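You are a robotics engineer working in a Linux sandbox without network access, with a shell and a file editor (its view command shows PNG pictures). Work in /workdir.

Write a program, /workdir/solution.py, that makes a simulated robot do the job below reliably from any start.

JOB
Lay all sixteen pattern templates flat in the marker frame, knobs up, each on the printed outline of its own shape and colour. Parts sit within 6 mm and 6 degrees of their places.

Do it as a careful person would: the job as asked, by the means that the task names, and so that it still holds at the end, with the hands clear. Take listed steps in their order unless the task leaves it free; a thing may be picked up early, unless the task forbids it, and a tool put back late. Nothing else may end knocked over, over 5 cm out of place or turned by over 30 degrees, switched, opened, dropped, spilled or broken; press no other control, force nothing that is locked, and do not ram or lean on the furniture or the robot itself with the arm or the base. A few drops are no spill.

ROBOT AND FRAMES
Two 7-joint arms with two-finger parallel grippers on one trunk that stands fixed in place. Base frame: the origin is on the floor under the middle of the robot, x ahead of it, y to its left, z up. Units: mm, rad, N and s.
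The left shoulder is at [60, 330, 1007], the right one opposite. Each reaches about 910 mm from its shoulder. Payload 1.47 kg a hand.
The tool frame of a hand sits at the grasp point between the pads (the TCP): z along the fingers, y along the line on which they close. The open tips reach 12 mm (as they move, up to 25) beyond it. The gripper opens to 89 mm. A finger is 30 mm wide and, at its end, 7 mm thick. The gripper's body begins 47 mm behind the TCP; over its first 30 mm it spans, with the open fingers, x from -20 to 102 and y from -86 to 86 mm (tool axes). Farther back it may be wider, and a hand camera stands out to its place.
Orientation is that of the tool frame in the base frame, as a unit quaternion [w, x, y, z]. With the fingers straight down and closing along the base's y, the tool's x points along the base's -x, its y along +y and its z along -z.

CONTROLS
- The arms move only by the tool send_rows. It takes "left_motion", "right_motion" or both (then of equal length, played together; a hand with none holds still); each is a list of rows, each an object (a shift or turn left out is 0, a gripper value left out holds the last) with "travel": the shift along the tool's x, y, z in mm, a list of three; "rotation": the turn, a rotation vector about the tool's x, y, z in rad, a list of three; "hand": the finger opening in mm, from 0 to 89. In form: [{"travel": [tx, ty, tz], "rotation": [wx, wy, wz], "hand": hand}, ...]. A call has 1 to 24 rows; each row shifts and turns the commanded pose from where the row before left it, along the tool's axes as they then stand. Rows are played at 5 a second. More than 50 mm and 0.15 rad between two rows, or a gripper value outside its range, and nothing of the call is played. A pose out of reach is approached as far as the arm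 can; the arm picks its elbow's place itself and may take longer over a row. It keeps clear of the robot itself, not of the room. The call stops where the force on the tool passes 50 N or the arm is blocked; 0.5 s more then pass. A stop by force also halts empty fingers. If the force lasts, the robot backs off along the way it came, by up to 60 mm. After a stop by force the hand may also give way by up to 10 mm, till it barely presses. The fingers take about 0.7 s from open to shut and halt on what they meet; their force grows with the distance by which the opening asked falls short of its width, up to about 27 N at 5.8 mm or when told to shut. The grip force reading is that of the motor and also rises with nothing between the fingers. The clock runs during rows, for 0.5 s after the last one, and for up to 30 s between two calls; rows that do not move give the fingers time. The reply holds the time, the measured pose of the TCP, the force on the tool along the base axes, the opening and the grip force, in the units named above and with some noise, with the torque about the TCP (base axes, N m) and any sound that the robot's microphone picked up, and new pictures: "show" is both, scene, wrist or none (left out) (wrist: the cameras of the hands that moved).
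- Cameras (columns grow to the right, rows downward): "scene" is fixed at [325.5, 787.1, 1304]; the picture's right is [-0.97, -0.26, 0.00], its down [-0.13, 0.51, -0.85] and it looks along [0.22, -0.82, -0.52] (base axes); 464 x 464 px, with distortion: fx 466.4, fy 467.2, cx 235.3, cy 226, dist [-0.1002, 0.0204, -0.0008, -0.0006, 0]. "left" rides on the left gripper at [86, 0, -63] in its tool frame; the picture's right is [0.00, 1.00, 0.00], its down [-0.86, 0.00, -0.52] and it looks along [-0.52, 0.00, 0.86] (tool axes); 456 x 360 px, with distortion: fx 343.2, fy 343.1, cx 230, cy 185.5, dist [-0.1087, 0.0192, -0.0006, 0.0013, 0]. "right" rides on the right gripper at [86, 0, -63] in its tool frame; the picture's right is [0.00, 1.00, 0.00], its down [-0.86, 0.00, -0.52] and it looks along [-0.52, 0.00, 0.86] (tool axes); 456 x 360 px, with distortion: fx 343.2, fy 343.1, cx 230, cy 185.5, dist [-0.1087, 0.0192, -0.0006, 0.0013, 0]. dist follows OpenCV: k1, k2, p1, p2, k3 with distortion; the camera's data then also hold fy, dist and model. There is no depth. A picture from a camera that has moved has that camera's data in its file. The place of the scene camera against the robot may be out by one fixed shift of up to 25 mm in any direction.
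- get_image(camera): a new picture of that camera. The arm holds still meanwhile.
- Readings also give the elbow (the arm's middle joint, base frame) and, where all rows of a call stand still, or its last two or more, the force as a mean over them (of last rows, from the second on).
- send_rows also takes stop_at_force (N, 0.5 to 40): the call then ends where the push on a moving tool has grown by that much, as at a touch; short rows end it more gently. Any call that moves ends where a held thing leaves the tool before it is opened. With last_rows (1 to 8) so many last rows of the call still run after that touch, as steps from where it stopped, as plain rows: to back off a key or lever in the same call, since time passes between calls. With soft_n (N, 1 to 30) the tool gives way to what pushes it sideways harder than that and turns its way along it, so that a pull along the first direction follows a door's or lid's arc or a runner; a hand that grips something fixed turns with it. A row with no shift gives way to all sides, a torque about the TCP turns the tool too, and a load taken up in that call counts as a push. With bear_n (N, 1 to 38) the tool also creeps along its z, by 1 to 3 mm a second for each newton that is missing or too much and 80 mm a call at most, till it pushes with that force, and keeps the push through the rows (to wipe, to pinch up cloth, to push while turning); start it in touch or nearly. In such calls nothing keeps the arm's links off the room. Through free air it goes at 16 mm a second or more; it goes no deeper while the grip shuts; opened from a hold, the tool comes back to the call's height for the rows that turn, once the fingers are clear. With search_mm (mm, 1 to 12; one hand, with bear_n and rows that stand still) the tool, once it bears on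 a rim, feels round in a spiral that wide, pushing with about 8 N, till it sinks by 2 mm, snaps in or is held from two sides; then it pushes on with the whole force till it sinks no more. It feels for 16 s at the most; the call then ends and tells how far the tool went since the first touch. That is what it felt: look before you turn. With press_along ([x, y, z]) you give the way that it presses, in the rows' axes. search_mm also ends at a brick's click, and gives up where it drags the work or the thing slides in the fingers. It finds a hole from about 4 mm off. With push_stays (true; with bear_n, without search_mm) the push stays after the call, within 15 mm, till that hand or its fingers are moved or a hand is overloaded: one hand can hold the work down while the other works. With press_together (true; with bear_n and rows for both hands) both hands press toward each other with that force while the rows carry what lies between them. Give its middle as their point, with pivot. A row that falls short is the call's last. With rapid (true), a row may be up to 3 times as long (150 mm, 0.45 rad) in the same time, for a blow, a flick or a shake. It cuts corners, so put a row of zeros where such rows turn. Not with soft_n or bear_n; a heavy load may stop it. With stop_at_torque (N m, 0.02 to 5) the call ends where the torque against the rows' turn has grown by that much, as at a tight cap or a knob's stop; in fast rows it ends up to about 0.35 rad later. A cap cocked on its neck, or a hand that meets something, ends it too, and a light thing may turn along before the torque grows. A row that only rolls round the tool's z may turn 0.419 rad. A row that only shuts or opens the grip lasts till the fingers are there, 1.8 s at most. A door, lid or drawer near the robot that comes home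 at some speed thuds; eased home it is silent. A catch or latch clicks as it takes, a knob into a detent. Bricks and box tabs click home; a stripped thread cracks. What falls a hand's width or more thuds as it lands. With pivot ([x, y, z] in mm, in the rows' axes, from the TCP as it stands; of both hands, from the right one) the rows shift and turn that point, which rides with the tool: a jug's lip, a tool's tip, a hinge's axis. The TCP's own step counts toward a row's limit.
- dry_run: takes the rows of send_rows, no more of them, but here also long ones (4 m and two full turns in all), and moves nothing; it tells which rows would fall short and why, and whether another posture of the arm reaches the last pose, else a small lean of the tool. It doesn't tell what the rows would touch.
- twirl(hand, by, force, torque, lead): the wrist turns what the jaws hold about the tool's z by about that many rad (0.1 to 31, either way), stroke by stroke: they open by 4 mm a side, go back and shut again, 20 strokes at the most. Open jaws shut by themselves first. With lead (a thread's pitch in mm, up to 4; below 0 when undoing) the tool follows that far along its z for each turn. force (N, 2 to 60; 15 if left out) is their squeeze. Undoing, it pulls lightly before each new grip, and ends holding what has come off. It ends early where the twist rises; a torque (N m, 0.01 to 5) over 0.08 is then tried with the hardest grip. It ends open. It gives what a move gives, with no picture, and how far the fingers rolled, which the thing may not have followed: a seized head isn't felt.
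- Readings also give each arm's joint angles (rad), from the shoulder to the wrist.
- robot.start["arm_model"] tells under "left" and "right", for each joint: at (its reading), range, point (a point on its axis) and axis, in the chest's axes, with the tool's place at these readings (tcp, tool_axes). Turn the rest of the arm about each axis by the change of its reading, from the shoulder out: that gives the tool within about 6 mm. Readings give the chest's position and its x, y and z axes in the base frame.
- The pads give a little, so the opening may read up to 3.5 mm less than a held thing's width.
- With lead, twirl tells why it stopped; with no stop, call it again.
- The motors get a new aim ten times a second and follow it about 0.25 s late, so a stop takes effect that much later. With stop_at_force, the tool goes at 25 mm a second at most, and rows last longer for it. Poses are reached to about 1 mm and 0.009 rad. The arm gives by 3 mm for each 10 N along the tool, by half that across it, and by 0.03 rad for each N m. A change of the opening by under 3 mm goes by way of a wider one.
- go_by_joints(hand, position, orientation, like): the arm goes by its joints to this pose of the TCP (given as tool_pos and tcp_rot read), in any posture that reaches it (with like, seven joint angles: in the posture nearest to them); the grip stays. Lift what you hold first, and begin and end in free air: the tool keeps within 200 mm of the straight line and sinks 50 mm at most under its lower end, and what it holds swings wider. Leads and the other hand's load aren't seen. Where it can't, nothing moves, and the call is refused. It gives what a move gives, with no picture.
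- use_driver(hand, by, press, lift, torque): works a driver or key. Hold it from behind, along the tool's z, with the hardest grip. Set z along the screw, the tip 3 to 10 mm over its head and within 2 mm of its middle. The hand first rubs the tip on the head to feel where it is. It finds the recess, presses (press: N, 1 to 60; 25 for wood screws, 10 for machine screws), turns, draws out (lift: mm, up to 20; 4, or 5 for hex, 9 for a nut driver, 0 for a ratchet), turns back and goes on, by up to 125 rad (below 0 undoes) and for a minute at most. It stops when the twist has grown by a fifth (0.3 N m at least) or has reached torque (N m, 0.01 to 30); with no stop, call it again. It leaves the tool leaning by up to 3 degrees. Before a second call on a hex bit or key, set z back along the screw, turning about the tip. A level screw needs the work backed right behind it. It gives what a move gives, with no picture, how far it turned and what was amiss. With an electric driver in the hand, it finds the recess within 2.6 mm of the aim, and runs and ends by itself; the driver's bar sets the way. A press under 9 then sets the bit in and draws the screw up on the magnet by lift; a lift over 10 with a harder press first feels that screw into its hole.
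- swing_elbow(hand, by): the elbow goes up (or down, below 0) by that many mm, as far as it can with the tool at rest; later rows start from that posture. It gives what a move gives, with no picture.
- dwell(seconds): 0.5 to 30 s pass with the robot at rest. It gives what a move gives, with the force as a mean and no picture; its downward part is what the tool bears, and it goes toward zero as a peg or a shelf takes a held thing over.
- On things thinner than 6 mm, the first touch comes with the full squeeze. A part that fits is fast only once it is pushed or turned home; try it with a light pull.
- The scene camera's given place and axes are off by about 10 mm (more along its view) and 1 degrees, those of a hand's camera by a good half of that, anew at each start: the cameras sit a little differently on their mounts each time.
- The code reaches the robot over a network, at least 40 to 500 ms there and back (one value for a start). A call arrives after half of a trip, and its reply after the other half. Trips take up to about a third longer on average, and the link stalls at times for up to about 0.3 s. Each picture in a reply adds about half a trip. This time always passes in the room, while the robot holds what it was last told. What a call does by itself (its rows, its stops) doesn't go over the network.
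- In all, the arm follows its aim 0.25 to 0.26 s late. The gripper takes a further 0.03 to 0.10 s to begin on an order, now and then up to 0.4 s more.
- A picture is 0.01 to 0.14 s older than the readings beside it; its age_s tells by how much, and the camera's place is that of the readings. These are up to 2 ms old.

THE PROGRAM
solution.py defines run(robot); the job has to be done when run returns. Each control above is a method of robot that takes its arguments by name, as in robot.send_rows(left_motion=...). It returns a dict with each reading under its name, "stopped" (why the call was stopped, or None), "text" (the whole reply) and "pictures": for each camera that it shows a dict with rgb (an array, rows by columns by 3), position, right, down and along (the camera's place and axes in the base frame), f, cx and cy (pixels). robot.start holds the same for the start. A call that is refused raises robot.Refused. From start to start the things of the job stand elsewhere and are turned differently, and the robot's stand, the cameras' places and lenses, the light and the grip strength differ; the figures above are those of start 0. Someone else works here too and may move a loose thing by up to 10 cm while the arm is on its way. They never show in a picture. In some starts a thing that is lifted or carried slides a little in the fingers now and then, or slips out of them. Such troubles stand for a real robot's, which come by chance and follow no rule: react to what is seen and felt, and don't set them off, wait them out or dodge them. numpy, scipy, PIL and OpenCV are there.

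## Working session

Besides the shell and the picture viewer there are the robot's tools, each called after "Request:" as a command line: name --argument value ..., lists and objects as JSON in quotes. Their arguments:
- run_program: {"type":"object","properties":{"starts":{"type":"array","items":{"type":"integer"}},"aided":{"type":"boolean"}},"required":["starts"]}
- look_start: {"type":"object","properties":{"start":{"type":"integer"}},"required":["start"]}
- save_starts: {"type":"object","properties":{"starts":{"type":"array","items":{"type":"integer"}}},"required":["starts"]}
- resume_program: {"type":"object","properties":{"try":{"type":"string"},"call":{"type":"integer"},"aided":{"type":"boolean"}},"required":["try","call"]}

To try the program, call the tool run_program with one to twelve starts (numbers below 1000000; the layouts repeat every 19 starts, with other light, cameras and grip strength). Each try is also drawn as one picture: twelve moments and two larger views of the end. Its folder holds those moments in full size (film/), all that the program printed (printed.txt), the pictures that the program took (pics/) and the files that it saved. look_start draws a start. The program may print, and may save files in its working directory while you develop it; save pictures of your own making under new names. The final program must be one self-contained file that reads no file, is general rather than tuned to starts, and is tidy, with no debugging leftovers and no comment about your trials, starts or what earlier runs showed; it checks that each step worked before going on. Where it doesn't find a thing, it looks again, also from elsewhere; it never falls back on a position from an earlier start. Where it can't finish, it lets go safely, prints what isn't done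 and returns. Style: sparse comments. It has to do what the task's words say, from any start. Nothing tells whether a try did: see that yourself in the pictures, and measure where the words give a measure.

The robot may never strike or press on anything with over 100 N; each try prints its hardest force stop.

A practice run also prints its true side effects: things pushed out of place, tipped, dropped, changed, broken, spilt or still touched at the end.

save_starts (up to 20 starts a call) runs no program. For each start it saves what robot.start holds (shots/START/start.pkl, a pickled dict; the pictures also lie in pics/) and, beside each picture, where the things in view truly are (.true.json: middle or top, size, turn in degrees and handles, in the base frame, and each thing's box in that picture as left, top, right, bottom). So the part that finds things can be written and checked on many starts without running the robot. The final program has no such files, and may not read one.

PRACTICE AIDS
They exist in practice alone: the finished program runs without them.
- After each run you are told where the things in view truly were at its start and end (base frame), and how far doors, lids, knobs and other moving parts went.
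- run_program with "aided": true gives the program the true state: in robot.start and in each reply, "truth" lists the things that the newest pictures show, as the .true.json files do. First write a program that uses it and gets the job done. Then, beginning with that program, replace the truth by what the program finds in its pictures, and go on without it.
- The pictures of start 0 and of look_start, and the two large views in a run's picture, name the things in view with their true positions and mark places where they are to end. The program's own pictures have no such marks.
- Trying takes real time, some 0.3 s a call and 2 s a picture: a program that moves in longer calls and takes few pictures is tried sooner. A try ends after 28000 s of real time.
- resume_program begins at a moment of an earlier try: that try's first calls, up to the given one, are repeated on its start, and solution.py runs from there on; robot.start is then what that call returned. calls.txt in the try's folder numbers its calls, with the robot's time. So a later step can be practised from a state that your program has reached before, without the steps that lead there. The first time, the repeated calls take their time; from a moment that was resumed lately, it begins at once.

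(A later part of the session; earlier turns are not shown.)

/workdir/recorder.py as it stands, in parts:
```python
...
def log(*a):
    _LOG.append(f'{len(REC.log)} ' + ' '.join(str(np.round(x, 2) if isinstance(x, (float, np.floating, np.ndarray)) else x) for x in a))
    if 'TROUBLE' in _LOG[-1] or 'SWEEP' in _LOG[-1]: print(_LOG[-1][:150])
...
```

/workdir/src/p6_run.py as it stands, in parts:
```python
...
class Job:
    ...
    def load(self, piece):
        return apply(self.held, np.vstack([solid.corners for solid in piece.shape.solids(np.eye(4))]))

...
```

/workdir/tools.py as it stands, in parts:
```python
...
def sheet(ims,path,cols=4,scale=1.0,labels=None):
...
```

```bash
cd /workdir && cat runs/010_start1/log.txt | cut -c1-150
```

```text
31 calibration [504.41 -21.5  760.22] 0.23 [5, 5]
67    frame 1948 1963 [-0.05 -0.  ] 0.01
67    not confirmed orange back 73 496
67    not confirmed orange band 3 238
67    not confirmed orange zip facing 4 388
67    not confirmed orange front 34 474
67    not confirmed orange gusset 0 249
67    not confirmed orange gusset 89 390
67    not confirmed orange tab 24 157
67    not confirmed orange tab 27 198
67    not confirmed teal gusset 98 328
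67    not confirmed orange flap 63 416
67    not confirmed teal zip facing 136 268
67    not confirmed teal flap 167 366
67    not confirmed teal back 204 423
67    not confirmed teal front 146 348
67    found orange front [ 635.   -268.86  752.22] 88.93 0.0 0.63
67    found orange back [681.49 365.29 752.22] -128.92 0.0 0.78
67    found orange flap [ 505.04 -512.71  740.22] -87.21 0.0 0.65
67    found orange gusset [493.48 265.44 752.22] -91.08 0.0 0.69
67    found orange gusset [ 469.44 -258.97  752.22] -1.13 0.0 0.57
67    found orange tab [ 442.75 -376.86  752.22] -13.76 0.0 0.74
67    found orange zip facing [ 361.84 -496.69  740.22] 145.75 0.0 0.95
67    found orange tab [496.79 460.23 740.22] -87.66 0.0 0.9
67    found teal flap [ 553.26 -260.55  752.22] 88.81 0.0 0.9
67    found orange band [435.15 184.8  752.22] -1.02 0.0 0.51
67    found teal front [698.02 229.92 749.89] 65.84 15.94 0.88
67    found teal back [ 652.31 -445.93  752.21] 28.95 0.0 0.59
67    found teal zip facing [335.62 217.16 740.22] 86.81 0.0 1.6
67    found teal gusset [ 708.17 -177.1   740.22] 8.16 0.0 0.6
67    found teal band [582.72 219.01 752.22] -91.15 0.0 0.73
67    found teal gusset [566.82 364.93 752.22] 4.55 0.0 0.55
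67 orange back left slot 0 lean 10.0 cost 0.0
70    place 517 525 0.93 [ 0.03 -0.22 -0.12] 0.32
74    gripped 13.6 [-0.02 -0.17 -0.47]
79    grip 88 94 [ 0.21  0.33 -0.52] [-0.11 -0.27 -0.05]
79    grip 84 94 [ 0.24  0.28 -0.78] [-0.09 -0.1  -0.09]
79    frame 156 156 [-0.6  -0.16] -0.04
79    berths [ 1.5 -1.5] 2.5 [-0.9  0.9] 0.1
82    over [-0.1  -0.22  8.92] [-0.12  0.26 -0.28] [ 0.1  0.5 -0.8]
84    packed [-0.17  0.24  1.61] [ 0.08  0.12 -0.13] [-0.6 -0.3 -0.7]
85    down [ 0.14  0.23 -0.58] [-0.12  0.26 -0.28] [-0.9 -0.1  0.8]
88    frame 218 218 [0.73 0.05] 0.0
88    lies 49 76 [-0.64  1.5   0.  ] 0.14
88 orange band left slot 1 lean 10.0 cost 0.0
91    place 371 385 0.86 [-0.18 -0.03 -0.43] 0.4
95    gripped 14.1 [ 0.35  0.22 -0.31]
99    grip 56 67 [ 0.29  0.21 -0.23] [ 0.02  0.37 -0.13]
99    grip 55 66 [ 0.49  0.02 -0.74] [ 0.12  1.93 -0.26]
99    frame 100 101 [-0.51  0.  ] 0.13
99    berths [1.35 1.5 ] 2.47 [-1.05 -0.9 ] 0.07
101    over [0.47 0.02 9.03] [ 0.24 -0.07  0.  ] [-0.4  0.  -0.2]
103    packed [0.11 0.38 2.13] [ 0.24 -0.07  0.  ] [ 1.  -0.6 -0.1]
104    down [-0.07  0.47 -0.37] [ 0.24  0.05 -0.01] [-0.2  0.9  0.4]
107    frame 253 259 [ 0.18 -0.15] -0.09
107    lies 50 66 [0.22 0.65 0.  ] -0.0
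107 orange zip facing right slot 2 lean 10.0 cost 0.3
111    place 378 394 0.95 [ 0.11 -0.14 -0.39] 0.11
115    gripped 13.9 [ 0.23 -0.11 -0.13]
119    grip 60 79 [ 0.77  0.02 -0.7 ] [-0.01  0.25 -0.11]
119    grip 74 79 [ 0.7 -0.  -1. ] [ 0.    2.39 -0.16]
119    frame 143 176 [-0.01  0.18] -0.02
119    berths [1.5 1.2] 2.45 [-0.9 -1.2] 0.05
124    over [0.05 0.37 8.09] [-0.07 -0.05  0.07] [-0.5  1.   0.4]
126    packed [ 0.61 -0.27  1.69] [-0.07 -0.05  0.07] [ 0.  -0.5 -0.7]
127    down [ 0.41 -0.37 -0.31] [-0.07 -0.05  0.07] [ 1.1 -0.5  1. ]
130    frame 280 293 [ 0.01 -0.01] 0.01
130    lies 67 68 [ 0.21 -0.72 -0.  ] 0.2
130 orange front right slot 3 lean 10.0 cost 0.0
133    place 466 468 0.97 [-0.01  0.   -0.02] 0.31
137    gripped 14.0 [-0.05  0.2   0.03]
143    grip 25 28 [ 0.36 -0.12 -0.02] [0.01 0.21 0.48]
143    grip 26 29 [ 0.6  -0.15 -0.89] [ 0.02 -0.51  0.86]
143    frame 216 252 [-0.06  0.15] -0.01
143    berths [ 0.6 -1.2] 1.52 [-0.9 -0. ] 0.1
145    over [-0.18 -0.4   8.86] [-0.12  0.19  0.04] [-0.4  0.2 -0.4]
147    packed [ 0.1  -0.62  1.86] [-0.12  0.19  0.04] [ 0.2  0.  -0.8]
148    down [-0.2  -0.53 -0.34] [-0.12  0.19  0.04] [0.1 0.3 0.8]
151    frame 238 259 [ 0.02 -0.04] -0.0
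151    lies 41 58 [ 0.74 -0.3   0.  ] 1.07
151 orange gusset right slot 4 lean 10.0 cost 0.0
154    place 417 444 0.95 [-0.04  0.06 -0.42] 0.61
158    gripped 14.4 [ 0.12  0.13 -0.15]
163    grip 71 77 [ 0.12 -0.26 -0.29] [ 0.05 -0.09 -0.1 ]
163    grip 70 77 [ 0.17 -0.24 -0.42] [-0.01 -0.46 -0.23]
163    frame 136 139 [0.58 0.04] 0.02
163    berths [-1.5 -1.5] 2.5 [0.9 0.9] 0.1
165    over [-0.01 -0.36  9.12] [ 0.03 -0.01 -0.02] [ 0.1  0.7 -1.2]
167    packed [-0.21  0.13  2.01] [ 0.08 -0.11 -0.03] [0.1 1.2 0.2]
168    down [-0.11 -0.07 -0.39] [ 0.08 -0.11 -0.03] [-0.6  0.6  0.1]
171    frame 241 244 [-0.27  0.21] 0.01
171    lies 60 64 [-0.27 -0.52 -0.  ] -0.07
171 orange gusset right slot 5 lean 10.0 cost 0.0
174    place 445 446 0.99 [ 0.1  -0.02 -0.22] 0.11
178    gripped 13.6 [-0.74  0.06  0.11]
183    grip 65 70 [-0.3   0.02 -0.05] [-0.01  0.01 -0.26]
183    grip 65 70 [-0.27  0.02 -0.12] [-0.07 -0.03 -0.24]
183    frame 182 202 [-0.27  0.07] -0.05
183    berths [ 0.3 -1.5] 2.43 [1.95 0.9 ] 0.1
188    over [ 0.07 -0.44  8.26] [ 0.05 -0.39 -0.34] [-1.1 -0.5  0.3]
190    packed [ 0.47 -0.3   2.06] [ 0.05 -0.39 -0.34] [ 0.   0.2 -0.8]
191    down [ 0.37 -0.2   0.26] [ 0.05 -0.39 -0.34] [ 0.  -0.6 -0.7]
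194    frame 318 332 [ 0.31 -0.2 ] 0.01
194    lies 53 71 [ 0.15 -0.33 -0.  ] -0.12
194 orange tab left slot 6 lean 10.0 cost 0.3
198    place 224 225 0.98 [-0.1   0.21 -1.27] 0.57
202    gripped 13.8 [ 0.19 -0.35 -0.03]
206    grip 19 23 [-0.32  0.09 -0.03] [ 0.   -0.03 -0.29]
206    grip 21 21 [0.13 0.27 1.88] [-0.03 -7.23  0.33]
206    frame 64 65 [-0.08 -0.07] 0.06
206    berths [-1.5  1.5] 2.5 [ 0.9 -0.9] 0.1
208    over [ 0.27 -0.32  8.47] [-0.01 -0.19  0.01] [-0.3 -0.3  0. ]
209    blocked [ 0.37 -0.12  4.17] [-0.01 -0.19  0.01] [ 0.4 -0.3  0.2]
211    grip 20 21 [0.01 0.11 0.  ] [-0.   -0.02 -0.02]
211    grip 20 21 [-0.27  0.11  1.59] [-0.01 -2.27  0.23]
211    frame 73 74 [ 0.16 -0.02] -0.08
211    berths [-1.5  1.5] 2.5 [ 0.9 -0.9] 0.1
214    over [-0.11  0.06  8.77] [ 0.01 -0.18  0.07] [ 0.1 -0.2  0.7]
215    blocked [-0.47  0.02  4.06] [-0.05 -0.08  0.06] [ 0.2 -0.3  0.6]
217    grip 20 21 [-0.03  0.07  0.01] [ 0.   -0.   -0.05]
217    grip 20 21 [-0.4   0.06  1.75] [-0.01 -2.2   0.08]
217    frame 78 79 [ 0.01 -0.36] 0.02
217    berths [-1.5  1.5] 2.5 [ 0.9 -0.9] 0.1
219    over [-0.11  0.31  8.47] [ 0.1  -0.12  0.01] [-0.1  0.2 -0.5]
220    blocked [0.41 0.86 4.08] [ 0.01 -0.19 -0.1 ] [ 0.5 -0.4  0.8]
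222    grip 21 21 [ 0.02 -0.    0.01] [ 0.   -0.01 -0.01]
222    grip 21 21 [-0.3  -0.01  1.78] [-0.   -2.45  0.22]
222    frame 76 77 [-0.19  0.35] 0.02
222    berths [-1.5  1.5] 2.5 [ 0.9 -0.9] 0.1
224    over [ 0.33 -0.09  8.78] [ 0.01 -0.17 -0.02] [-0.4  0.5  0.4]
225    blocked [0.52 0.12 4.08] [ 0.01 -0.17 -0.02] [ 0.1 -0.6 -0.7]
226   TROUBLE: the template did not go in
232    set down [-0.67  0.59  3.87]
235    place 53 53 0.98 [ 0.47 -0.15 -1.09] 0.39
236   looking round [ 471.94 -124.85  760.22]
243    frame 1783 1808 [ 0.11 -0.21] 0.01
243    laid orange front [-0.18 -0.42  0.24] 1.06 73 79
243    laid orange back [ 1.39 -1.37 -0.67] 2.9 104 104
243    laid orange gusset [-1.02 -1.46 -0.62] 1.25 93 93
243    laid orange gusset [ 1.43  0.58 -0.13] 1.68 202 210
243    not confirmed orange tab 15 115
243    not confirmed orange tab 6 123
243    not confirmed teal gusset 45 167
243    not confirmed teal gusset 76 207
243    not confirmed orange flap 19 166
243    not confirmed teal zip facing 32 156
243    not confirmed teal band 48 170
243    not confirmed teal flap 55 181
243    not confirmed teal back 34 266
243    not confirmed teal front 30 170
243 orange tab right slot 6 lean 10.0 cost 0.42
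246    place 234 237 0.94 [ 0.13 -0.11 -0.41] 0.17
250    gripped 14.0 [0.52 0.14 0.03]
254    grip 18 23 [0.39 0.01 0.01] [ 0.  -0.   0.6]
254    grip 19 21 [ 1.1  -0.03  0.55] [ 0.01 -6.6   0.58]
254    frame 62 63 [ 0.31 -0.24] -0.06
254    berths [-1.5  1.5] 2.5 [ 0.9 -0.9] 0.1
256    over [-0.08 -0.33  9.38] [-0.26  0.12  0.06] [-0.2  0.6 -0.2]
258    packed [-1.35  0.15  2.47] [-0.02  0.15  0.19] [1.3 0.3 0.7]
259    down [-0.81  0.1   2.28] [-0.11  0.09  0.18] [0.4 0.9 0.4]
261    grip 16 21 [ 0.1  -0.04 -0.02] [ 0.   -0.05  0.66]
261    grip 14 21 [ 0.3  -0.04 -0.32] [ 0.03 -0.29 -7.73]
261    frame 70 71 [0.31 0.15] -0.07
261    berths [-1.5  1.5] 2.5 [ 0.9 -0.9] 0.1
266    over [-0.37 -0.27  8.76] [-0.18  0.19 -0.14] [-0.4 -0.3 -0.5]
267    blocked [-0.49  0.32  2.66] [-0.18  0.19 -0.14] [0.3 0.1 0.8]
269    grip 19 21 [-0.06  0.07  0.  ] [ 0.   -0.02 -0.37]
269    grip 20 21 [-0.23  0.    1.22] [ 0.01 -1.99 -0.92]
269    frame 79 80 [-0.09 -0.14] 0.04
269    berths [-1.5  1.5] 2.5 [ 0.9 -0.9] 0.1
273    over [-0.56  0.31  8.02] [ 0.29  0.27 -0.13] [-0.2  0.  -0.1]
274    blocked [-0.75 -0.29  2.42] [0.27 0.28 0.03] [-1.8 -1.  -0.1]
276    grip 19 21 [0.01 0.02 0.  ] [ 0.   -0.02 -0.25]
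276    grip 20 21 [-0.18 -0.02  1.24] [ 0.02 -1.98 -0.34]
276    frame 78 79 [-0.06  0.31] -0.02
276    berths [-1.5  1.5] 2.5 [ 0.9 -0.9] 0.1
278    over [-0.05  0.23  9.13] [ 0.27  0.29 -0.21] [-0.1  1.2 -0.3]
280    packed [-0.66  3.32  2.43] [ 0.27  0.29 -0.21] [-0.5 -1.   0.8]
281    down [-1.    3.77  2.42] [ 0.37  0.35 -0.21] [ 0.1 -0.3  0.4]
282   TROUBLE: the template did not go in
289    set down [-0.46 -0.13  2.27]
292    place 53 53 0.98 [ 0.07  0.3  -0.98] 0.65
293   looking round [ 416.82 -220.07  752.22]
300    frame 749 760 [-0.29 -0.2 ] 0.12
300    laid orange gusset [-0.67 -1.56 -0.29] 1.89 97 97
300    laid orange gusset [ 1.5   0.81 -0.7 ] 0.34 168 174
300    not confirmed orange tab 16 81
300    not confirmed orange tab 8 100
300    not confirmed teal gusset 31 118
300    not confirmed teal gusset 52 146
300    not confirmed orange flap 13 163
300    not confirmed teal zip facing 4 32
300    not confirmed teal band 17 63
300    not confirmed teal flap 20 96
300    not confirmed teal back 10 133
300    not confirmed teal front 28 164
300 orange tab right slot 6 lean 10.0 cost 0.03
302    place 228 228 0.98 [-0.06  0.16 -0.15] 0.49
306    gripped 14.1 [ 0.08 -0.08 -0.45]
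310    grip 19 24 [0.37 0.13 0.01] [-0.   -0.01  0.4 ]
310    grip 21 23 [0.85 0.08 1.17] [ 0.03 -6.87  0.47]
310    frame 69 71 [0.15 0.21] -0.06
310    berths [-1.5  1.5] 2.5 [ 0.9 -0.9] 0.1
315    over [0.51 0.17 8.01] [-0.    0.19 -0.11] [-0.4  0.3 -0.4]
316    blocked [0.41 0.26 3.21] [-0.    0.19 -0.11] [ 0.2 -0.3  0.1]
318    grip 21 23 [ 0.   -0.04  0.  ] [ 0.01 -0.01 -0.03]
318    grip 21 22 [-0.2  -0.02  1.1 ] [ 0.04 -1.64  0.5 ]
318    frame 77 79 [ 0.11 -0.15] -0.06
318    berths [-1.5  1.5] 2.5 [ 0.9 -0.9] 0.1
322    over [-0.41 -0.02  8.41] [-0.    0.2  -0.08] [-0.5  0.6  0.2]
323    blocked [-0.61 -0.03  3.11] [-0.    0.2  -0.08] [ 0.1 -0.4  0.7]
325    grip 21 23 [ 0.02  0.   -0.  ] [ 0.01 -0.02 -0.05]
325    grip 21 22 [-0.18  0.02  1.09] [ 0.03 -1.67  0.43]
325    frame 82 84 [0.04 0.13] 0.01
325    berths [-1.5  1.5] 2.5 [ 0.9 -0.9] 0.1
327    over [0.18 0.3  9.31] [-0.    0.22 -0.14] [-0.5  0.1 -0.4]
328    blocked [0.08 0.2  3.11] [-0.    0.22 -0.14] [ 1.4 -0.4  1. ]
330    grip 21 23 [ 0.01 -0.01 -0.  ] [ 0.01 -0.02  0.  ]
330    grip 21 22 [-0.19  0.01  1.06] [ 0.04 -1.62  0.54]
330    frame 82 84 [-0.25 -0.29] 0.01
330    berths [-1.5  1.5] 2.5 [ 0.9 -0.9] 0.1
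332    over [0.26 0.01 8.61] [ 0.    0.24 -0.15] [ 0.4 -0.3 -0.6]
333    blocked [0.26 0.01 3.21] [ 0.    0.24 -0.15] [-0.1 -0.9  0.2]
334   TROUBLE: the template did not go in
339    set down [0.12 0.07 3.03]
342    place 51 53 0.94 [ 1.32 -0.63 -0.1 ] 0.69
343   looking round [ 473.56 -126.23  760.22]
349    frame 1793 1813 [-0.09  0.38] 0.08
349    laid orange front [-0.04 -0.29  0.35] 1.22 74 76
349    laid orange back [ 1.14 -1.38 -0.41] 3.12 105 105
349    laid orange gusset [-1.03 -1.37 -0.51] 1.05 93 93
349    laid orange gusset [ 1.5   0.5  -0.01] 1.59 201 211
349    not confirmed orange tab 12 115
349    not confirmed orange tab 6 123
349    not confirmed teal gusset 45 171
349    not confirmed teal gusset 75 206
349    not confirmed orange flap 15 165
349    not confirmed teal zip facing 31 154
349    not confirmed teal band 46 171
349    not confirmed teal flap 54 181
349    not confirmed teal back 32 260
349    not confirmed teal front 30 168
349 orange back right slot 0 lean 10.0 cost 0.0
351    place 142 152 0.92 [-0.43  0.56 -1.03] 0.05
355    gripped 14.1 [-0.34 -0.09  0.15]
359    grip 63 69 [-0.1   0.11  0.15] [ 0.03 -0.22  0.01]
359    grip 62 68 [-0.17  0.07  0.23] [ 0.08 -0.22  0.02]
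359    frame 61 68 [-0.1   0.76] 0.17
359    berths [-0.15  0.15] 0.85 [-0.9  0.9] 0.1
361    over [-0.07  0.24  8.72] [-0.08  0.17 -0.09] [ 0.  -0.9 -0.3]
363    packed [-0.9  -0.01  1.72] [-0.08  0.17 -0.09] [-0.9 -0.5 -0.6]
364    down [-0.85 -0.06 -0.89] [ 0.    0.25 -0.09] [ 0.3 -0.6 -0.3]
367    frame 222 255 [-0.26 -0.53] -0.31
367    lies 45 48 [ 0.39  0.02 -0.  ] 0.24
367 orange tab right slot 6 lean 10.0 cost 0.14
370    place 217 230 0.97 [ 0.06 -0.13 -0.61] 0.52
374    gripped 13.8 [-0.09  0.06 -0.18]
380    grip 19 24 [0.38 0.11 0.01] [-0.   -0.01  0.32]
380    grip 21 23 [1.03 0.03 0.68] [ 0.02 -6.27 -0.11]
380    frame 65 66 [ 0.28 -0.56] 0.14
380    berths [-1.5  1.5] 2.5 [ 0.9 -0.9] 0.1
384    over [0.23 0.14 8.46] [ 0.07 -0.05 -0.12] [-0.1 -0.1  0.4]
386    packed [-0.73  0.57  2.86] [ 0.07 -0.05 -0.12] [-0.1  1.  -0.2]
387    down [-0.72  0.37  2.16] [ 0.07 -0.05 -0.12] [0.6 0.6 0.4]
389    grip 21 22 [0.01 0.1  0.01] [ 0.01 -0.02 -0.52]
389    grip 18 22 [ 0.25  0.01 -0.04] [ 0.03 -0.87 -3.12]
389    frame 71 72 [0.27 0.13] -0.11
389    berths [-1.5  1.5] 2.5 [ 0.9 -0.9] 0.1
394    over [-0.52  0.63  9.21] [-0.45 -0.14 -0.02] [-0.4  1.  -0.3]
396    packed [-0.49  0.34  2.38] [-0.39  0.02 -0.08] [0.3 1.2 0.1]
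397    down [-0.39  0.32  2.21] [-0.45 -0.14 -0.02] [ 0.6 -0.8  0.6]
399    grip 20 21 [-0.02  0.06  0.01] [ 0.01 -0.01 -0.5 ]
399    grip 22 22 [-0.45  0.07  1.83] [ 0.04 -2.41 -0.09]
399    frame 71 72 [0.09 0.02] -0.01
399    berths [-1.5  1.5] 2.5 [ 0.9 -0.9] 0.1
404    over [ 0.15 -0.86  8.36] [0.05 0.04 0.41] [-0.4 -0.7 -0.4]
405    blocked [ 0.04 -0.26  2.16] [0.05 0.04 0.41] [ 0.8 -0.1  0.6]
407    grip 21 23 [ 0.04 -0.16 -0.02] [ 0.01 -0.04  0.8 ]
407    grip 21 22 [-0.23 -0.1   1.36] [ 0.04 -2.16  2.1 ]
407    frame 74 75 [ 0.07 -0.  ] -0.02
407    berths [-1.5  1.5] 2.5 [ 0.9 -0.9] 0.1
411    over [-0.43  0.14  9.04] [ 0.02  0.11 -0.22] [ 0.6 -0.2 -0.6]
413    packed [-0.39  0.26  2.75] [ 0.08  0.01 -0.21] [ 1.6 -0.3  0.6]
414    down [-0.62  0.16  2.36] [-0.07  0.05 -0.23] [ 0.  -0.6 -0.4]
415   TROUBLE: the template did not go in
422    set down [-0.27 -1.21  2.26]
425    place 53 53 0.98 [ 0.02  0.52 -0.96] 0.6
426   looking round [ 417.34 -220.68  752.22]
433    frame 753 767 [-0.28  0.08] 0.14
433    laid orange gusset [-0.74 -1.56 -0.18] 1.94 97 97
433    laid orange gusset [ 1.7   0.73 -0.47] 0.55 168 175
< truncated lines 292-318 >
...facing 8 37
452    not confirmed teal band 31 112
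452    not confirmed teal flap 71 247
452    not confirmed teal back 26 229
452    not confirmed teal front 44 264
452    found orange tab [ 431.73 -143.57  760.22] -68.4 0.0 0.81
452 orange tab right slot 6 lean 10.0 cost 0.0
454    place 214 229 0.97 [-0.12  0.16 -0.43] 0.63
458    gripped 13.7 [-0.2 -0.1 -0.1]
462    grip 20 25 [0.39 0.   0.02] [0.   0.   0.49]
462    grip 23 25 [0.69 0.   1.39] [ 0.   -7.08  0.82]
462    frame 66 68 [0.04 0.12] 0.0
462    berths [-1.5  1.5] 2.5 [ 0.9 -0.9] 0.1
467    over [ 0.11 -0.27  8.49] [0.04 0.18 0.14] [0.8 0.3 0.5]
468    blocked [-0.09 -0.07  3.39] [0.04 0.18 0.14] [-0.1 -0.7 -0.8]
470    grip 23 24 [-0.04  0.01  0.01] [ 0.   -0.01 -0.19]
470    grip 22 24 [-0.23  0.02  1.11] [ 0.02 -1.58  0.14]
470    frame 78 80 [ 0.05 -0.38] -0.08
470    berths [-1.5  1.5] 2.5 [ 0.9 -0.9] 0.1
472    over [0.08 0.11 8.9 ] [0.04 0.19 0.03] [-0.7 -0.2 -0.6]
473    blocked [1.18 0.33 3.4 ] [0.04 0.19 0.03] [ 0.4 -0.5  1.1]
475    grip 23 24 [0.01 0.02 0.  ] [ 0.   -0.01 -0.11]
475    grip 21 23 [-0.09  0.03  0.92] [ 0.02 -1.55  0.12]
475    frame 77 79 [0.01 0.3 ] -0.01
475    berths [-1.5  1.5] 2.5 [ 0.9 -0.9] 0.1
478    over [0.07 0.14 8.91] [-0.05  0.15 -0.07] [-0.9  0.1  0.7]
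479    blocked [-0.03  0.14  3.41] [-0.05  0.15 -0.07] [ 0.7  0.1 -0.1]
481    grip 23 24 [ 0.03 -0.01  0.  ] [ 0.   -0.01 -0.  ]
481    grip 22 23 [-0.09 -0.01  0.89] [ 0.03 -1.48  0.3 ]
481    frame 79 81 [-0.17 -0.22] -0.01
481    berths [-1.5  1.5] 2.5 [ 0.9 -0.9] 0.1
486    over [-0.8   0.19  8.6 ] [ 0.05  0.22 -0.05] [-0.5 -1.1  0.1]
487    blocked [-0.99 -0.41  3.1 ] [ 0.05  0.22 -0.05] [0.6 0.7 0.9]
488   TROUBLE: the template did not go in
490   looking round [ 414.66 -150.3   791.52]
496    frame 1625 1643 [-0.02  0.2 ] 0.1
496    laid orange front [-0.75 -0.23 -0.64] 1.35 87 90
496    laid orange gusset [-0.77 -1.5  -0.16] 1.58 103 103
496    laid orange gusset [1.32 0.52 0.25] 1.91 195 201
496    laid orange zip facing [-0.86 -1.91  0.26] 3.61 49 49
496    not confirmed orange tab 26 169
496    not confirmed orange tab 23 151
496    not confirmed teal gusset 75 234
496    not confirmed teal gusset 67 206
496    not confirmed orange flap 46 246
496    not confirmed teal zip facing 6 33
496    not confirmed teal band 33 113
496    not confirmed teal flap 78 251
496    not confirmed teal back 20 210
496    not confirmed teal front 45 265
496    found orange tab [ 408.35 -150.55  762.54] -79.88 8.31 0.76
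496 orange zip facing right slot 2 lean 20.0 cost 0.0
498    place 109 121 0.95 [-0.74  0.53 -0.44] 1.56
502    gripped 14.1 [-0.35  0.45 -0.32]
506    grip 65 71 [-0.05 -0.04 -0.47] [-0.01 -0.15 -0.07]
506    grip 65 71 [ 0.05 -0.06 -0.66] [ 0.04 -0.77 -0.04]
506    frame 189 228 [-0.72  0.24] -0.06
506    berths [-0.45 -1.2 ] 0.42 [-0.9  -1.65] -0.03
508    over [ 0.05 -0.41  9.33] [-0.15  0.08  0.04] [ 0.5  0.3 -0.6]
509    blocked [-0.18 -0.21  3.43] [-0.15 -0.03  0.02] [-0.6  0.  -0.6]
511    grip 66 72 [ 0.08 -0.05 -0.14] [ 0.02 -0.15  0.04]
511    grip 66 72 [ 0.11 -0.07 -0.2 ] [ 0.09 -0.56  0.08]
511    frame 181 228 [ 0.03 -0.21] -0.06
511    berths [-0.45 -1.2 ] 0.42 [-0.9  -1.65] -0.03
515    over [0.08 0.06 7.93] [ 0.17  0.15 -0.31] [ 0.7 -0.4  0.1]
517    packed [0.17 0.74 1.63] [ 0.17  0.15 -0.31] [ 1.   0.2 -0.2]
518    down [ 0.09  0.04 -0.47] [ 0.17  0.15 -0.31] [ 0.2  0.3 -0.5]
521    frame 228 274 [-0.   -0.05] 0.09
521    lies 40 49 [-0.07  0.34 -0.  ] -0.62
521 orange tab right slot 6 lean 10.0 cost 0.01
523    place 153 171 0.73 [-0.28 -0.31 -0.91] 8.48
527    gripped 13.9 [ 0.15 -0.16 -0.68]
531    grip 22 23 [ 0.09  0.24 -0.01] [-0.   -0.02 -1.65]
531    grip 21 22 [0.27 0.08 1.58] [ 0.02 -5.4  -3.19]
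531    frame 70 72 [0.74 0.09] 0.01
531    berths [-1.5  1.5] 2.5 [ 0.9 -0.9] 0.1
535    over [-0.15 -0.3   8.64] [0.14 0.29 0.18] [ 0.2  0.2 -1.1]
537    packed [-1.22  0.62  1.84] [0.14 0.29 0.18] [ 1.2 -0.1 -0.9]
538    down [-1.53  0.59 -1.45] [0.11 0.13 0.18] [-1.1  0.4 -0.7]
541    frame 216 218 [-0.2  -0.09] 0.03
541    lies 38 42 [-0.64  0.19 -0.  ] -0.55
541 orange tab right slot 7 lean 20.0 cost 0.34
544    place 199 199 0.98 [-0.01 -0.01 -0.49] 0.3
548    gripped 13.9 [-0.05 -0.17  0.01]
552    grip 15 24 [-0.38 -0.07 -0.03] [-0.    0.   -0.38]
552    grip 20 23 [ 0.66 -0.38 -1.79] [ 0.03 -1.73 -0.64]
552    frame 135 140 [-0.1   0.04] -0.01
552    berths [-1.5  0.9] 2.5 [ 0.9 -1.5] 0.1
554    over [0.13 0.02 8.77] [ 0.18  0.08 -0.13] [-0.9 -0.7 -0.2]
556    packed [ 0.3  -0.45  1.86] [ 0.16 -0.09 -0.04] [-0.6  2.1  0.5]
557    down [ 0.32 -0.18 -1.43] [ 0.09  0.02 -0.12] [-0.1 -0.2  0.5]
560    frame 265 268 [0.24 0.07] 0.01
560    lies 37 40 [ 0.16  0.49 -0.  ] 0.19
560 teal gusset left slot 8 lean 10.0 cost 0.3
564    place 342 347 0.95 [-0.14  0.02  0.01] 0.4
568    gripped 14.0 [-0.1  -0.45  0.02]
574    grip 37 44 [-0.14  0.38 -0.11] [-0.01  0.25  3.37]
574    grip 35 44 [ 1.6   0.32 -1.7 ] [0.03 0.73 3.52]
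574    frame 258 271 [-0.38  0.18] 0.04
574    berths [-0.9  1.5] 2.41 [ 1.5 -0.9] -0.01
576    over [-0.3   0.12  8.69] [0.33 0.02 0.32] [ 0.  -0.7  0.4]
578    packed [-0.06 -0.27  1.48] [ 0.25 -0.11  0.2 ] [ 0.6  0.9 -0.2]
579    down [-0.06  0.13 -0.52] [ 0.25 -0.11  0.2 ] [0.4 0.3 0.6]
582    frame 320 325 [-0.   -0.18] -0.03
582    lies 57 65 [ 0.17 -0.22 -0.  ] -0.15
582 teal gusset left slot 9 lean 40.0 cost 1.28
586    place 206 211 0.99 [ 0.37 -0.01 -0.55] 0.32
590    gripped 13.6 [-0.53  0.05 -0.52]
595    grip 34 45 [-0.07  0.21 -0.24] [ 0.02  0.02 -0.12]
595    grip 38 45 [-0.02  0.35 -0.9 ] [-0.07 -2.07 -0.14]
595    frame 182 209 [0.14 0.29] 0.01
595    berths [-0.6  1.5] 2.47 [ 1.95 -0.9 ] 0.1
600    over [0.34 0.26 8.59] [-0.16  0.28 -0.16] [ 0.   0.  -1.1]
602    packed [0.52 0.81 1.99] [-0.16  0.28 -0.16] [ 0.3  0.2 -1.1]
603    down [ 0.43  0.51 -0.41] [-0.16  0.28 -0.16] [0.2 0.9 0.9]
606    frame 307 316 [-0.27 -0.19] 0.05
606    lies 37 42 [-0.37  1.09 -0.  ] -1.31
606 orange flap right slot 10 lean 10.0 cost 0.3
611    place 415 416 0.99 [ 0.31 -0.06 -0.81] 0.25
615    gripped 13.6 [-0.2  -0.32  0.2 ]
620    grip 31 36 [-0.07 -0.   -0.06] [-0.    0.16 -0.07]
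620    grip 33 36 [ 0.58 -0.24 -1.1 ] [ 0.03 -0.19 -0.11]
620    frame 324 341 [ 0.35 -0.2 ] -0.09
620    berths [-0.3   0.15] 1.2 [ 1.05 -0.  ] 0.16
622    over [-0.07  0.17  8.84] [ 0.1  -0.16  0.29] [-0.4  0.2  0.1]
624    packed [0.07 0.39 2.04] [ 0.09 -0.16 -0.21] [0.2 0.1 0.3]
625    down [ 0.29 -0.2   0.14] [ 0.09 -0.16 -0.21] [ 0.   0.5 -0.8]
628    frame 343 366 [ 0.33 -0.07] 0.02
628    lies 58 59 [ 0.22 -0.1  -0.  ] -0.09
628 teal zip facing right slot 11 lean 20.0 cost 0.02
631    place 255 298 0.86 [-0.28 -0.3  -0.82] 0.5
635    gripped 14.0 [ 0.72 -0.16  0.18]
639    grip 49 56 [-0.05 -0.14 -0.38] [-0.02 -0.13  0.1 ]
639    grip 49 56 [ 0.13 -0.15 -0.66] [ 0.   -0.61  0.15]
639    frame 55 60 [-0.4   0.24] 0.07
639    berths [ 0.15 -1.5 ] 2.5 [-0.   0.9] 0.1
644    over [0.13 0.79 9.13] [ 0.04 -0.22 -0.06] [ 0.3  0.5 -1.2]
646    packed [0.13 0.49 2.83] [ 0.04 -0.22 -0.06] [-0.7  0.   0.2]
647    down [ 0.23  0.49 -0.27] [ 0.04 -0.22 -0.06] [ 0.1 -0.7 -0.1]
650    frame 145 155 [-0.05  0.14] -0.09
650    lies 47 58 [ 0.19  0.29 -0.  ] 0.29
650 teal band right slot 12 lean 20.0 cost 0.07
653    place 289 319 0.72 [-0.14  0.02  0.48] 0.83
657    gripped 14.0 [ 0.02  0.25 -0.39]
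662    grip 31 37 [-0.01 -0.23 -0.04] [-0.02 -0.05 -0.08]
662    grip 32 37 [ 0.33  0.01 -0.76] [ 0.03  0.04 -0.01]
662    frame 123 125 [-0.17 -0.48] -0.09
662    berths [0.15 3.45] 2.4 [-0.  -0.9] 0.1
664    over [ 0.06 -0.17  9.26] [-0.05 -0.12 -0.08] [-0.8  0.4 -0.6]
666    packed [-0.57 -0.63  3.26] [-0.05 -0.12 -0.08] [-0.2 -0.6 -0.7]
667    down [-0.47 -0.63 -0.14] [-0.05 -0.12 -0.08] [ 0.6 -0.5  1.4]
670    frame 279 288 [ 0.45 -0.07] 0.09
670    lies 42 56 [-0.26 -1.44  0.  ] 0.64
670 teal flap right slot 13 lean 10.0 cost 0.0
674    place 368 375 0.99 [ 0.1   0.07 -0.47] 0.24
678    gripped 14.0 [-0.29 -0.31 -0.83]
682    grip 45 49 [-0.04 -0.35 -0.08] [-0.01 -0.   -0.01]
682    grip 43 49 [ 0.28 -0.18 -0.82] [-0.01 -0.04 -0.24]
682    frame 267 291 [-0.33  0.3 ] 0.02
682    berths [0.6 2.4] 2.46 [-0.15 -0.15] -0.03
685    over [0.17 0.27 8.71] [-0.09 -0.15  0.  ] [-0.4  0.8  0.1]
687    packed [ 0.08 -0.07  1.81] [-0.09 -0.15  0.  ] [-0.5 -0.4  0. ]
688    down [-0.12 -0.07 -0.39] [-0.09 -0.15  0.  ] [-0.8 -0.9  0.4]
691    frame 430 447 [-0.15  0.06] -0.03
691    lies 70 75 [ 0.45 -0.17 -0.  ] 0.02
691 teal back right slot 14 lean 20.0 cost 0.0
694    place 405 408 0.97 [-0.02  0.03 -0.6 ] 0.79
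698    gripped 13.6 [ 0.36 -0.2  -0.17]
703    grip 41 54 [-0.21 -0.32 -0.19] [-0.    0.25 -0.24]
703    grip 48 54 [ 0.1  -0.02 -1.25] [ 0.01 -0.64 -0.48]
703    frame 212 252 [0.05 0.15] 0.07
703    berths [-0.  -0.9] 2.16 [-0.   1.5] -0.01
705    over [-0.2  -0.01  8.18] [-0.07  0.18  0.25] [ 0.1 -0.6 -0.2]
707    packed [-0.15 -0.11  1.98] [-0.07  0.18 -0.25] [-0.3  0.2 -0.4]
708    down [-0.35  0.18 -1.22] [-0.07  0.18 -0.25] [-0.2  0.6  0.9]
711    frame 324 335 [ 0.21 -0.11] -0.1
711    lies 53 71 [-0.09 -0.17  0.  ] 0.02
711 teal front left slot [440.11 214.36 752.22] lean 60.0 cost 7.3
715    place 358 364 0.92 [ 0.39 -0.19 -0.48] 15.42
719    gripped 13.6 [ 0.11 -0.    0.25]
724    set down [-0.14 -0.32 -1.4 ]
727    place 90 90 0.99 [ 1.21  0.57 -1.4 ] 0.66
727 teal front left slot 15 lean 10.0 cost 0.1
731    place 178 181 0.96 [ 0.29  0.01 -0.68] 0.54
735    gripped 13.7 [-0.49 -0.26 -0.46]
739    grip 23 37 [-1.81  0.1  -0.07] [-0.01 -0.05 -0.11]
739    grip 22 31 [-3.72 -0.41  1.96] [ 0.   -0.49  0.01]
739    frame 255 279 [ 0.39 -0.15] 0.05
739    berths [-0.   0.9] 1.31 [-0. -0.] 0.41
744    over [-0.79  0.43  8.33] [-0.05  0.08 -0.13] [ 0.8  0.7 -0.7]
745    blocked [-0.86 -0.77  3.43] [-0.05  0.08 -0.13] [0.8 0.1 0. ]
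747    grip 7 22 [ 0.33  0.02 -0.  ] [-0.01 -0.   -0.81]
747    grip 22 29 [ 2.02  0.42 -6.38] [-0.06 13.15 -0.26]
747    frame 280 312 [-0.06  0.09] 0.01
747    berths [-0.   0.9] 1.31 [-0. -0.] 0.41
751    over [-0.2   0.12  8.42] [-0.21 -0.19 -0.01] [-0.3 -0.1 -1. ]
752    blocked [-0.59 -0.01  6.32] [-0.23 -0.35 -0.01] [-0.3  0.5 -0.1]
754    grip 30 37 [-0.09  0.08  0.01] [-0.01 -0.   -0.99]
754    grip 29 37 [-0.36  0.04  0.17] [-0.04  0.46 -1.03]
754    frame 309 324 [-0.04 -0.11] -0.06
754    berths [-0.   0.9] 1.31 [-0. -0.] 0.41
759    over [ 0.6  -0.85  7.76] [ 0.2   0.25 -0.05] [ 0.3  0.5 -0.7]
760    blocked [ 0.5  -0.47  5.95] [ 0.18  0.09 -0.05] [-0.3 -0.4 -0.5]
762    grip 28 36 [0.02 0.39 0.03] [-0.01  0.02  0.69]
762    grip 28 36 [-0.76  0.34  0.41] [-0.05  1.9   0.9 ]
762    frame 291 310 [-0.06  0.04] 0.0
762    berths [-0.   0.9] 1.31 [-0. -0.] 0.41
764    over [ 0.13 -0.01  8.88] [-0.23  0.04  0.16] [ 0.5 -0.5 -0.4]
765    blocked [ 0.34 -0.21  4.68] [-0.23  0.04  0.16] [-0.2 -1.2 -0.5]
766   TROUBLE: the template did not go in
771    set down [ 0.62  0.6  -3.02]
774    place 92 95 0.96 [ 0.82  1.17 -1.41] 0.07
775   looking round [ 449.37 -248.14  752.22]
783    frame 363 369 [ 0.24 -0.23] 0.11
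783    laid orange flap [-0.93 -0.28 -1.17] 0.96 76 77
783    laid orange gusset [-0.45 -1.62 -0.9 ] 2.44 72 72
783    laid orange gusset [ 1.13  0.91 -1.29] 2.05 78 78
783    laid orange tab [-0.19  1.36 -0.69] 2.01 56 58
783    laid teal back [-0.82  1.64 -0.43] 1.54 67 67
783    laid teal gusset [-1.5   0.75 -0.67] 0.28 45 48
783    laid orange tab [ 0.27 -1.23 -0.52] 0.85 73 74
783    not confirmed teal front 8 32
783 orange tab right slot 7 lean 20.0 cost 1.1
785    place 85 90 0.94 [-0.48 -0.26 -1.18] 0.55
789    gripped 14.2 [ 0.12 -0.14 -0.14]
793    grip 12 18 [-0.32 -0.05 -0.02] [ 0.   -0.04 -0.13]
793    grip 17 19 [ 1.16 -0.1  -2.87] [-0.01  0.29  0.2 ]
793    frame 218 292 [-0.44  0.1 ] 0.05
793    berths [ 0.75 -1.5 ] 0.14 [ 0.9 -1.5] 0.1
798    over [-0.33 -0.49  8.3 ] [-0.07  0.28 -0.04] [ 0.3 -0.8  0.5]
799    blocked [-0.64  0.    2.  ] [-0.07  0.28 -0.04] [ 0.  -0.2  0.2]
801    grip 17 19 [ 0.03 -0.03 -0.  ] [-0.01 -0.04  0.39]
801    grip 16 20 [ 0.07 -0.06  0.93] [-0.01 -2.    3.57]
801    frame 241 286 [0.18 0.06] -0.1
801    berths [ 0.75 -1.5 ] 0.14 [ 0.9 -1.5] 0.1
806    over [-0.58 -0.26  8.42] [ 0.01 -0.17  0.04] [ 0.4 -0.6 -0.9]
808    packed [-0.47 -0.03  2.23] [ 0.09 -0.25  0.06] [ 0.5 -0.2 -0.8]
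809    down [-0.57 -0.13  1.53] [ 0.09 -0.25  0.06] [ 0.4 -1.  -0.2]
811    grip 17 19 [-0.02 -0.02 -0.  ] [-0.    0.01 -0.03]
811    grip 16 18 [ 0.44 -0.09 -0.97] [-0.01  0.2   2.76]
811    frame 238 292 [-0.06 -0.01] 0.05
811    berths [ 0.75 -1.5 ] 0.14 [ 0.9 -1.5] 0.1
815    over [-0.12 -0.17  8.33] [ 0.09 -0.26 -0.02] [0.5 0.6 0.2]
817    packed [0.59 0.56 2.33] [ 0.09 -0.26 -0.02] [-0.3 -0.1 -0.8]
818    down [ 0.86 -0.29  1.93] [ 0.02 -0.34 -0.04] [ 0.4 -0.1  0.9]
820    grip 17 19 [-0.05 -0.   -0.  ] [-0.    0.04 -0.2 ]
820    grip 17 20 [ 0.06 -0.02  0.9 ] [-0.02 -1.87  2.74]
820    frame 234 288 [-0.    0.05] -0.02
820    berths [ 0.75 -1.5 ] 0.14 [ 0.9 -1.5] 0.1
822    over [-0.07  0.11  8.9 ] [0.04 0.02 0.12] [ 0.7  0.3 -0.1]
824    packed [-0.85  0.46  2.2 ] [0.04 0.02 0.12] [ 0.4 -0.3  0.5]
825    down [-0.54  0.07 -2.9 ] [0.04 0.02 0.12] [ 0.1 -0.6 -0.8]
828    frame 235 275 [0.34 0.14] -0.08
828    lies 30 31 [ 0.59 -0.27 -0.  ] 2.32
828 teal front right slot 15 lean 10.0 cost 0.06
831    place 340 368 0.99 [ 0.11  0.08 -1.16] 0.28
835    gripped 13.4 [ 0.06  0.05 -0.06]
839    grip 6 21 [-1.84 -0.05 -0.07] [ 0.01 -0.02  0.26]
839    grip 16 22 [ 0.35 -0.05 -2.66] [ 0.02 -0.64  0.7 ]
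839    frame 255 346 [-0.57 -0.22] 0.06
839    berths [0.15 0.9 ] 1.27 [-0. -0.] 0.41
844    over [0.43 0.37 8.65] [-0.04 -0.5  -0.54] [ 0.5 -0.6 -1.3]
846    packed [0.46 0.67 1.25] [-0.03 -0.5  -0.38] [-0.2  0.4 -0.3]
847    down [ 0.57  0.37 -1.15] [-0.03 -0.5  -0.38] [ 0.7 -0.6  0.4]
850    frame 387 427 [0.4  0.08] 0.01
850    lies 63 66 [-0.08  0.43 -0.  ] -1.68
863    frame 1769 1795 [-0.24  0.03] -0.0
863    laid orange front [-0.96 -0.77 -0.39] 0.41 144 165
863    laid orange back [ 1.13 -0.94 -0.49] 0.45 149 152
863    laid orange flap [-1.34 -0.24 -0.96] 1.24 162 164
863    laid orange gusset [-1.19 -0.84 -0.23] 1.39 84 84
863    laid orange gusset [ 1.61  0.27 -0.44] 0.77 121 122
863    laid orange tab [-0.49  1.23 -0.16] 0.38 100 100
863    laid orange zip facing [-0.85 -1.31 -0.5 ] 0.39 120 129
863    laid teal flap [ 0.48 -0.23 -0.68] 0.75 152 169
863    laid orange band [-0.93 -1.22 -0.56] 0.13 119 123
863    laid teal front [ 0.01  0.32 -0.4 ] 0.82 147 160
863    laid teal back [-0.18  1.58  0.07] 0.48 185 197
863    laid teal zip facing [ 0.26  0.76 -0.55] 1.31 102 118
863    laid teal gusset [ 1.73  0.1  -0.5 ] 0.56 167 170
863    laid teal band [ 0.01  0.21 -0.83] 0.55 131 137
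863    laid teal gusset [-1.12  1.07 -0.61] 0.62 110 114
863    laid orange tab [ 1.14 -0.83 -0.4 ] 1.45 83 86
real 1650 s cpu 54
```

```bash
cd /workdir && cat tools.py && cat > t8.py <<'EOF'
import sys,pickle,glob,cv2,numpy as np
from tools import *
d=sys.argv[1];L=pickle.load(open(glob.glob(f'runs/{d}*')[0]+'/log.pkl','rb'))['log']
idx=[int(a) for a in sys.argv[2:]]
ims=[]
for i in idx:
    for p in L[i-1][2]['pictures'].values():
        c=p['rgb'][20:220,130:330]
        ims.append(cv2.resize(c,None,fx=2.3,fy=2.3,interpolation=cv2.INTER_CUBIC))
sheet(ims,'v/a.png',3,labels=idx)
EOF
python3 t8.py 010 206 254 310 531 552 793; sed -n 292,320p runs/010_start1/log.txt | grep -v "not conf"; sed -n 486,492p runs/010_start1/calls.txt | cut -c1-400
```

```text
import pickle,cv2,numpy as np
def sheet(ims,path,cols=4,scale=1.0,labels=None):
    ims=[cv2.resize(np.ascontiguousarray(i),None,fx=scale,fy=scale,interpolation=cv2.INTER_CUBIC if scale>1 else cv2.INTER_AREA) if scale!=1 else i.copy() for i in ims]
    H=max(i.shape[0] for i in ims);W=max(i.shape[1] for i in ims)
    rows=(len(ims)+cols-1)//cols
    out=np.zeros((rows*H,cols*W,3),np.uint8)
    for j,im in enumerate(ims):
        im=np.ascontiguousarray(im)
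        cv2.putText(im,str(labels[j] if labels else j),(4,16),0,0.55,(255,0,255),2)
        out[(j//cols)*H:(j//cols)*H+im.shape[0],(j%cols)*W:(j%cols)*W+im.shape[1]]=im
    cv2.imwrite(path,out[...,::-1])
from scipy.spatial.transform import Rotation as Rot
def quatR(q): return Rot.from_quat([q[1],q[2],q[3],q[0]]).as_matrix()
def proj(pic,P,R=None,c=None):
    if R is None:
        R=np.column_stack([pic['right'],pic['down'],pic['along']]);c=pic['position']
    X=(P-c)@R
    x=X[...,0]/X[...,2];y=X[...,1]/X[...,2]
    k1,k2,p1,p2,k3=pic['dist'];r2=x*x+y*y;k=1+k1*r2+k2*r2*r2
    xd=x*k+2*p1*x*y+p2*(r2+2*x*x);yd=y*k+p1*(r2+2*y*y)+2*p2*x*y
    return np.stack([pic['f']*xd+pic['cx'],pic['fy']*yd+pic['cy']],-1)
433 orange tab left slot 6 lean 10.0 cost 0.4
436    place 222 222 0.98 [-0.08 -0.05 -0.16] 0.16
440    gripped 13.7 [-0.08  0.   -0.18]
443 STOPPED stopped in row 22 (left hand): the held thing left the tool; the commanded pose is now the measured one
443   TROUBLE: stopped in row 22 (left hand): the held thing left the tool; the commanded pose is now the measured one
445   looking round [ 417.51 -149.62  792.45]
452    frame 1617 1659 [ 0.06 -0.02] -0.03
452    laid orange front [-1.   -0.34 -0.69] 1.78 88 88
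452    laid orange gusset [-0.83 -1.41 -0.05] 1.44 101 101
452    laid orange gusset [1.32 0.41 0.42] 1.94 196 201
486 920.9 s send_rows
487 923.0 s send_rows
488 924.6 s send_rows
489 926.5 s send_rows
490 928.3 s send_rows
491 932.3 s go_by_joints
492 933.3 s send_rows
```

View /workdir/v/a.png

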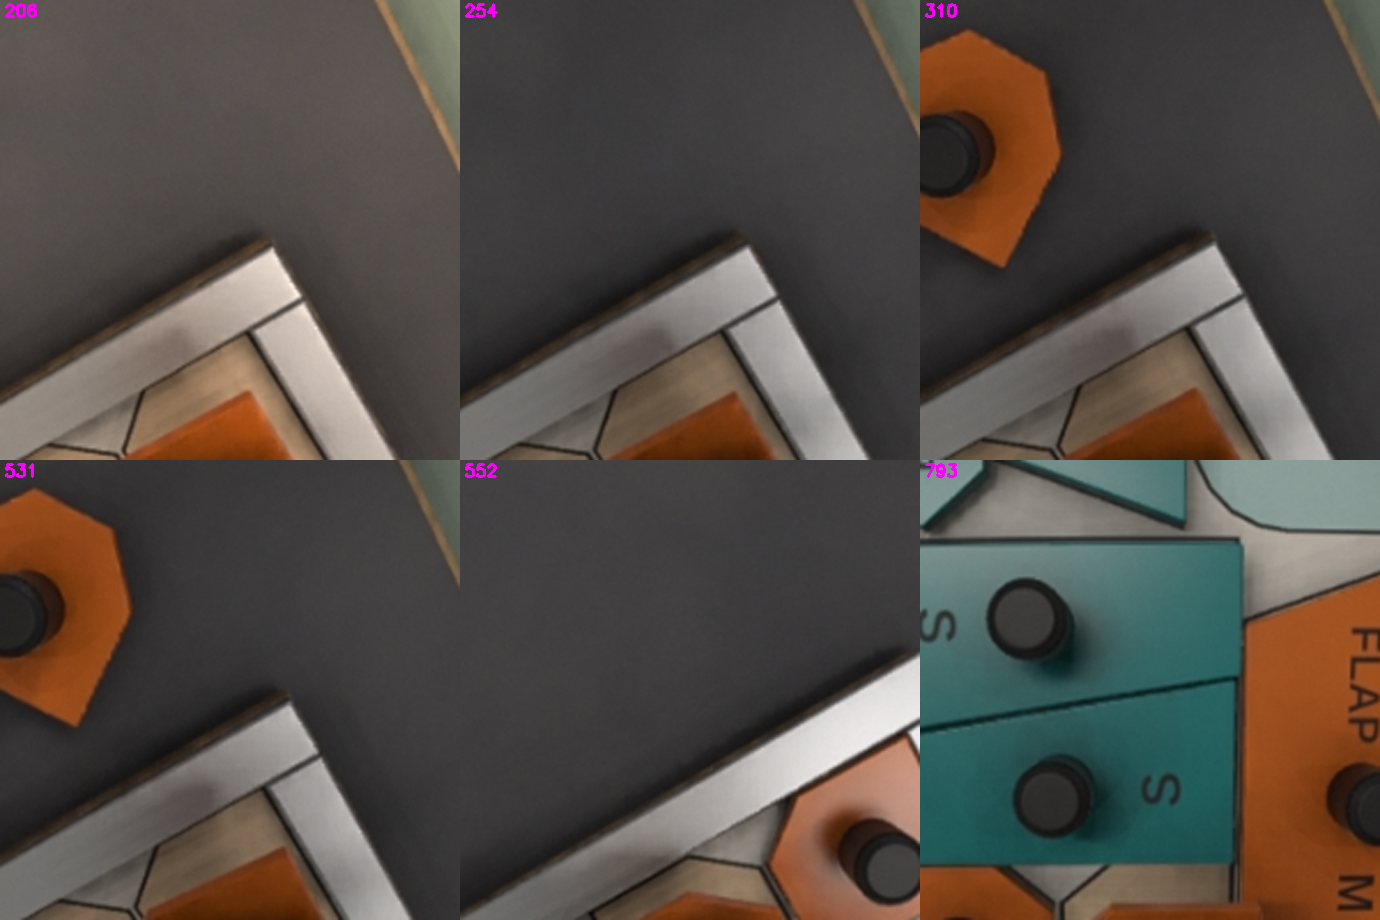

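```bash
cd /workdir && sed -i 's/\[20:220,130:330\]/[160:360,130:330]/' t8.py && python3 t8.py 010 206 254 310 531 552 793
```

```text
(no output)
```

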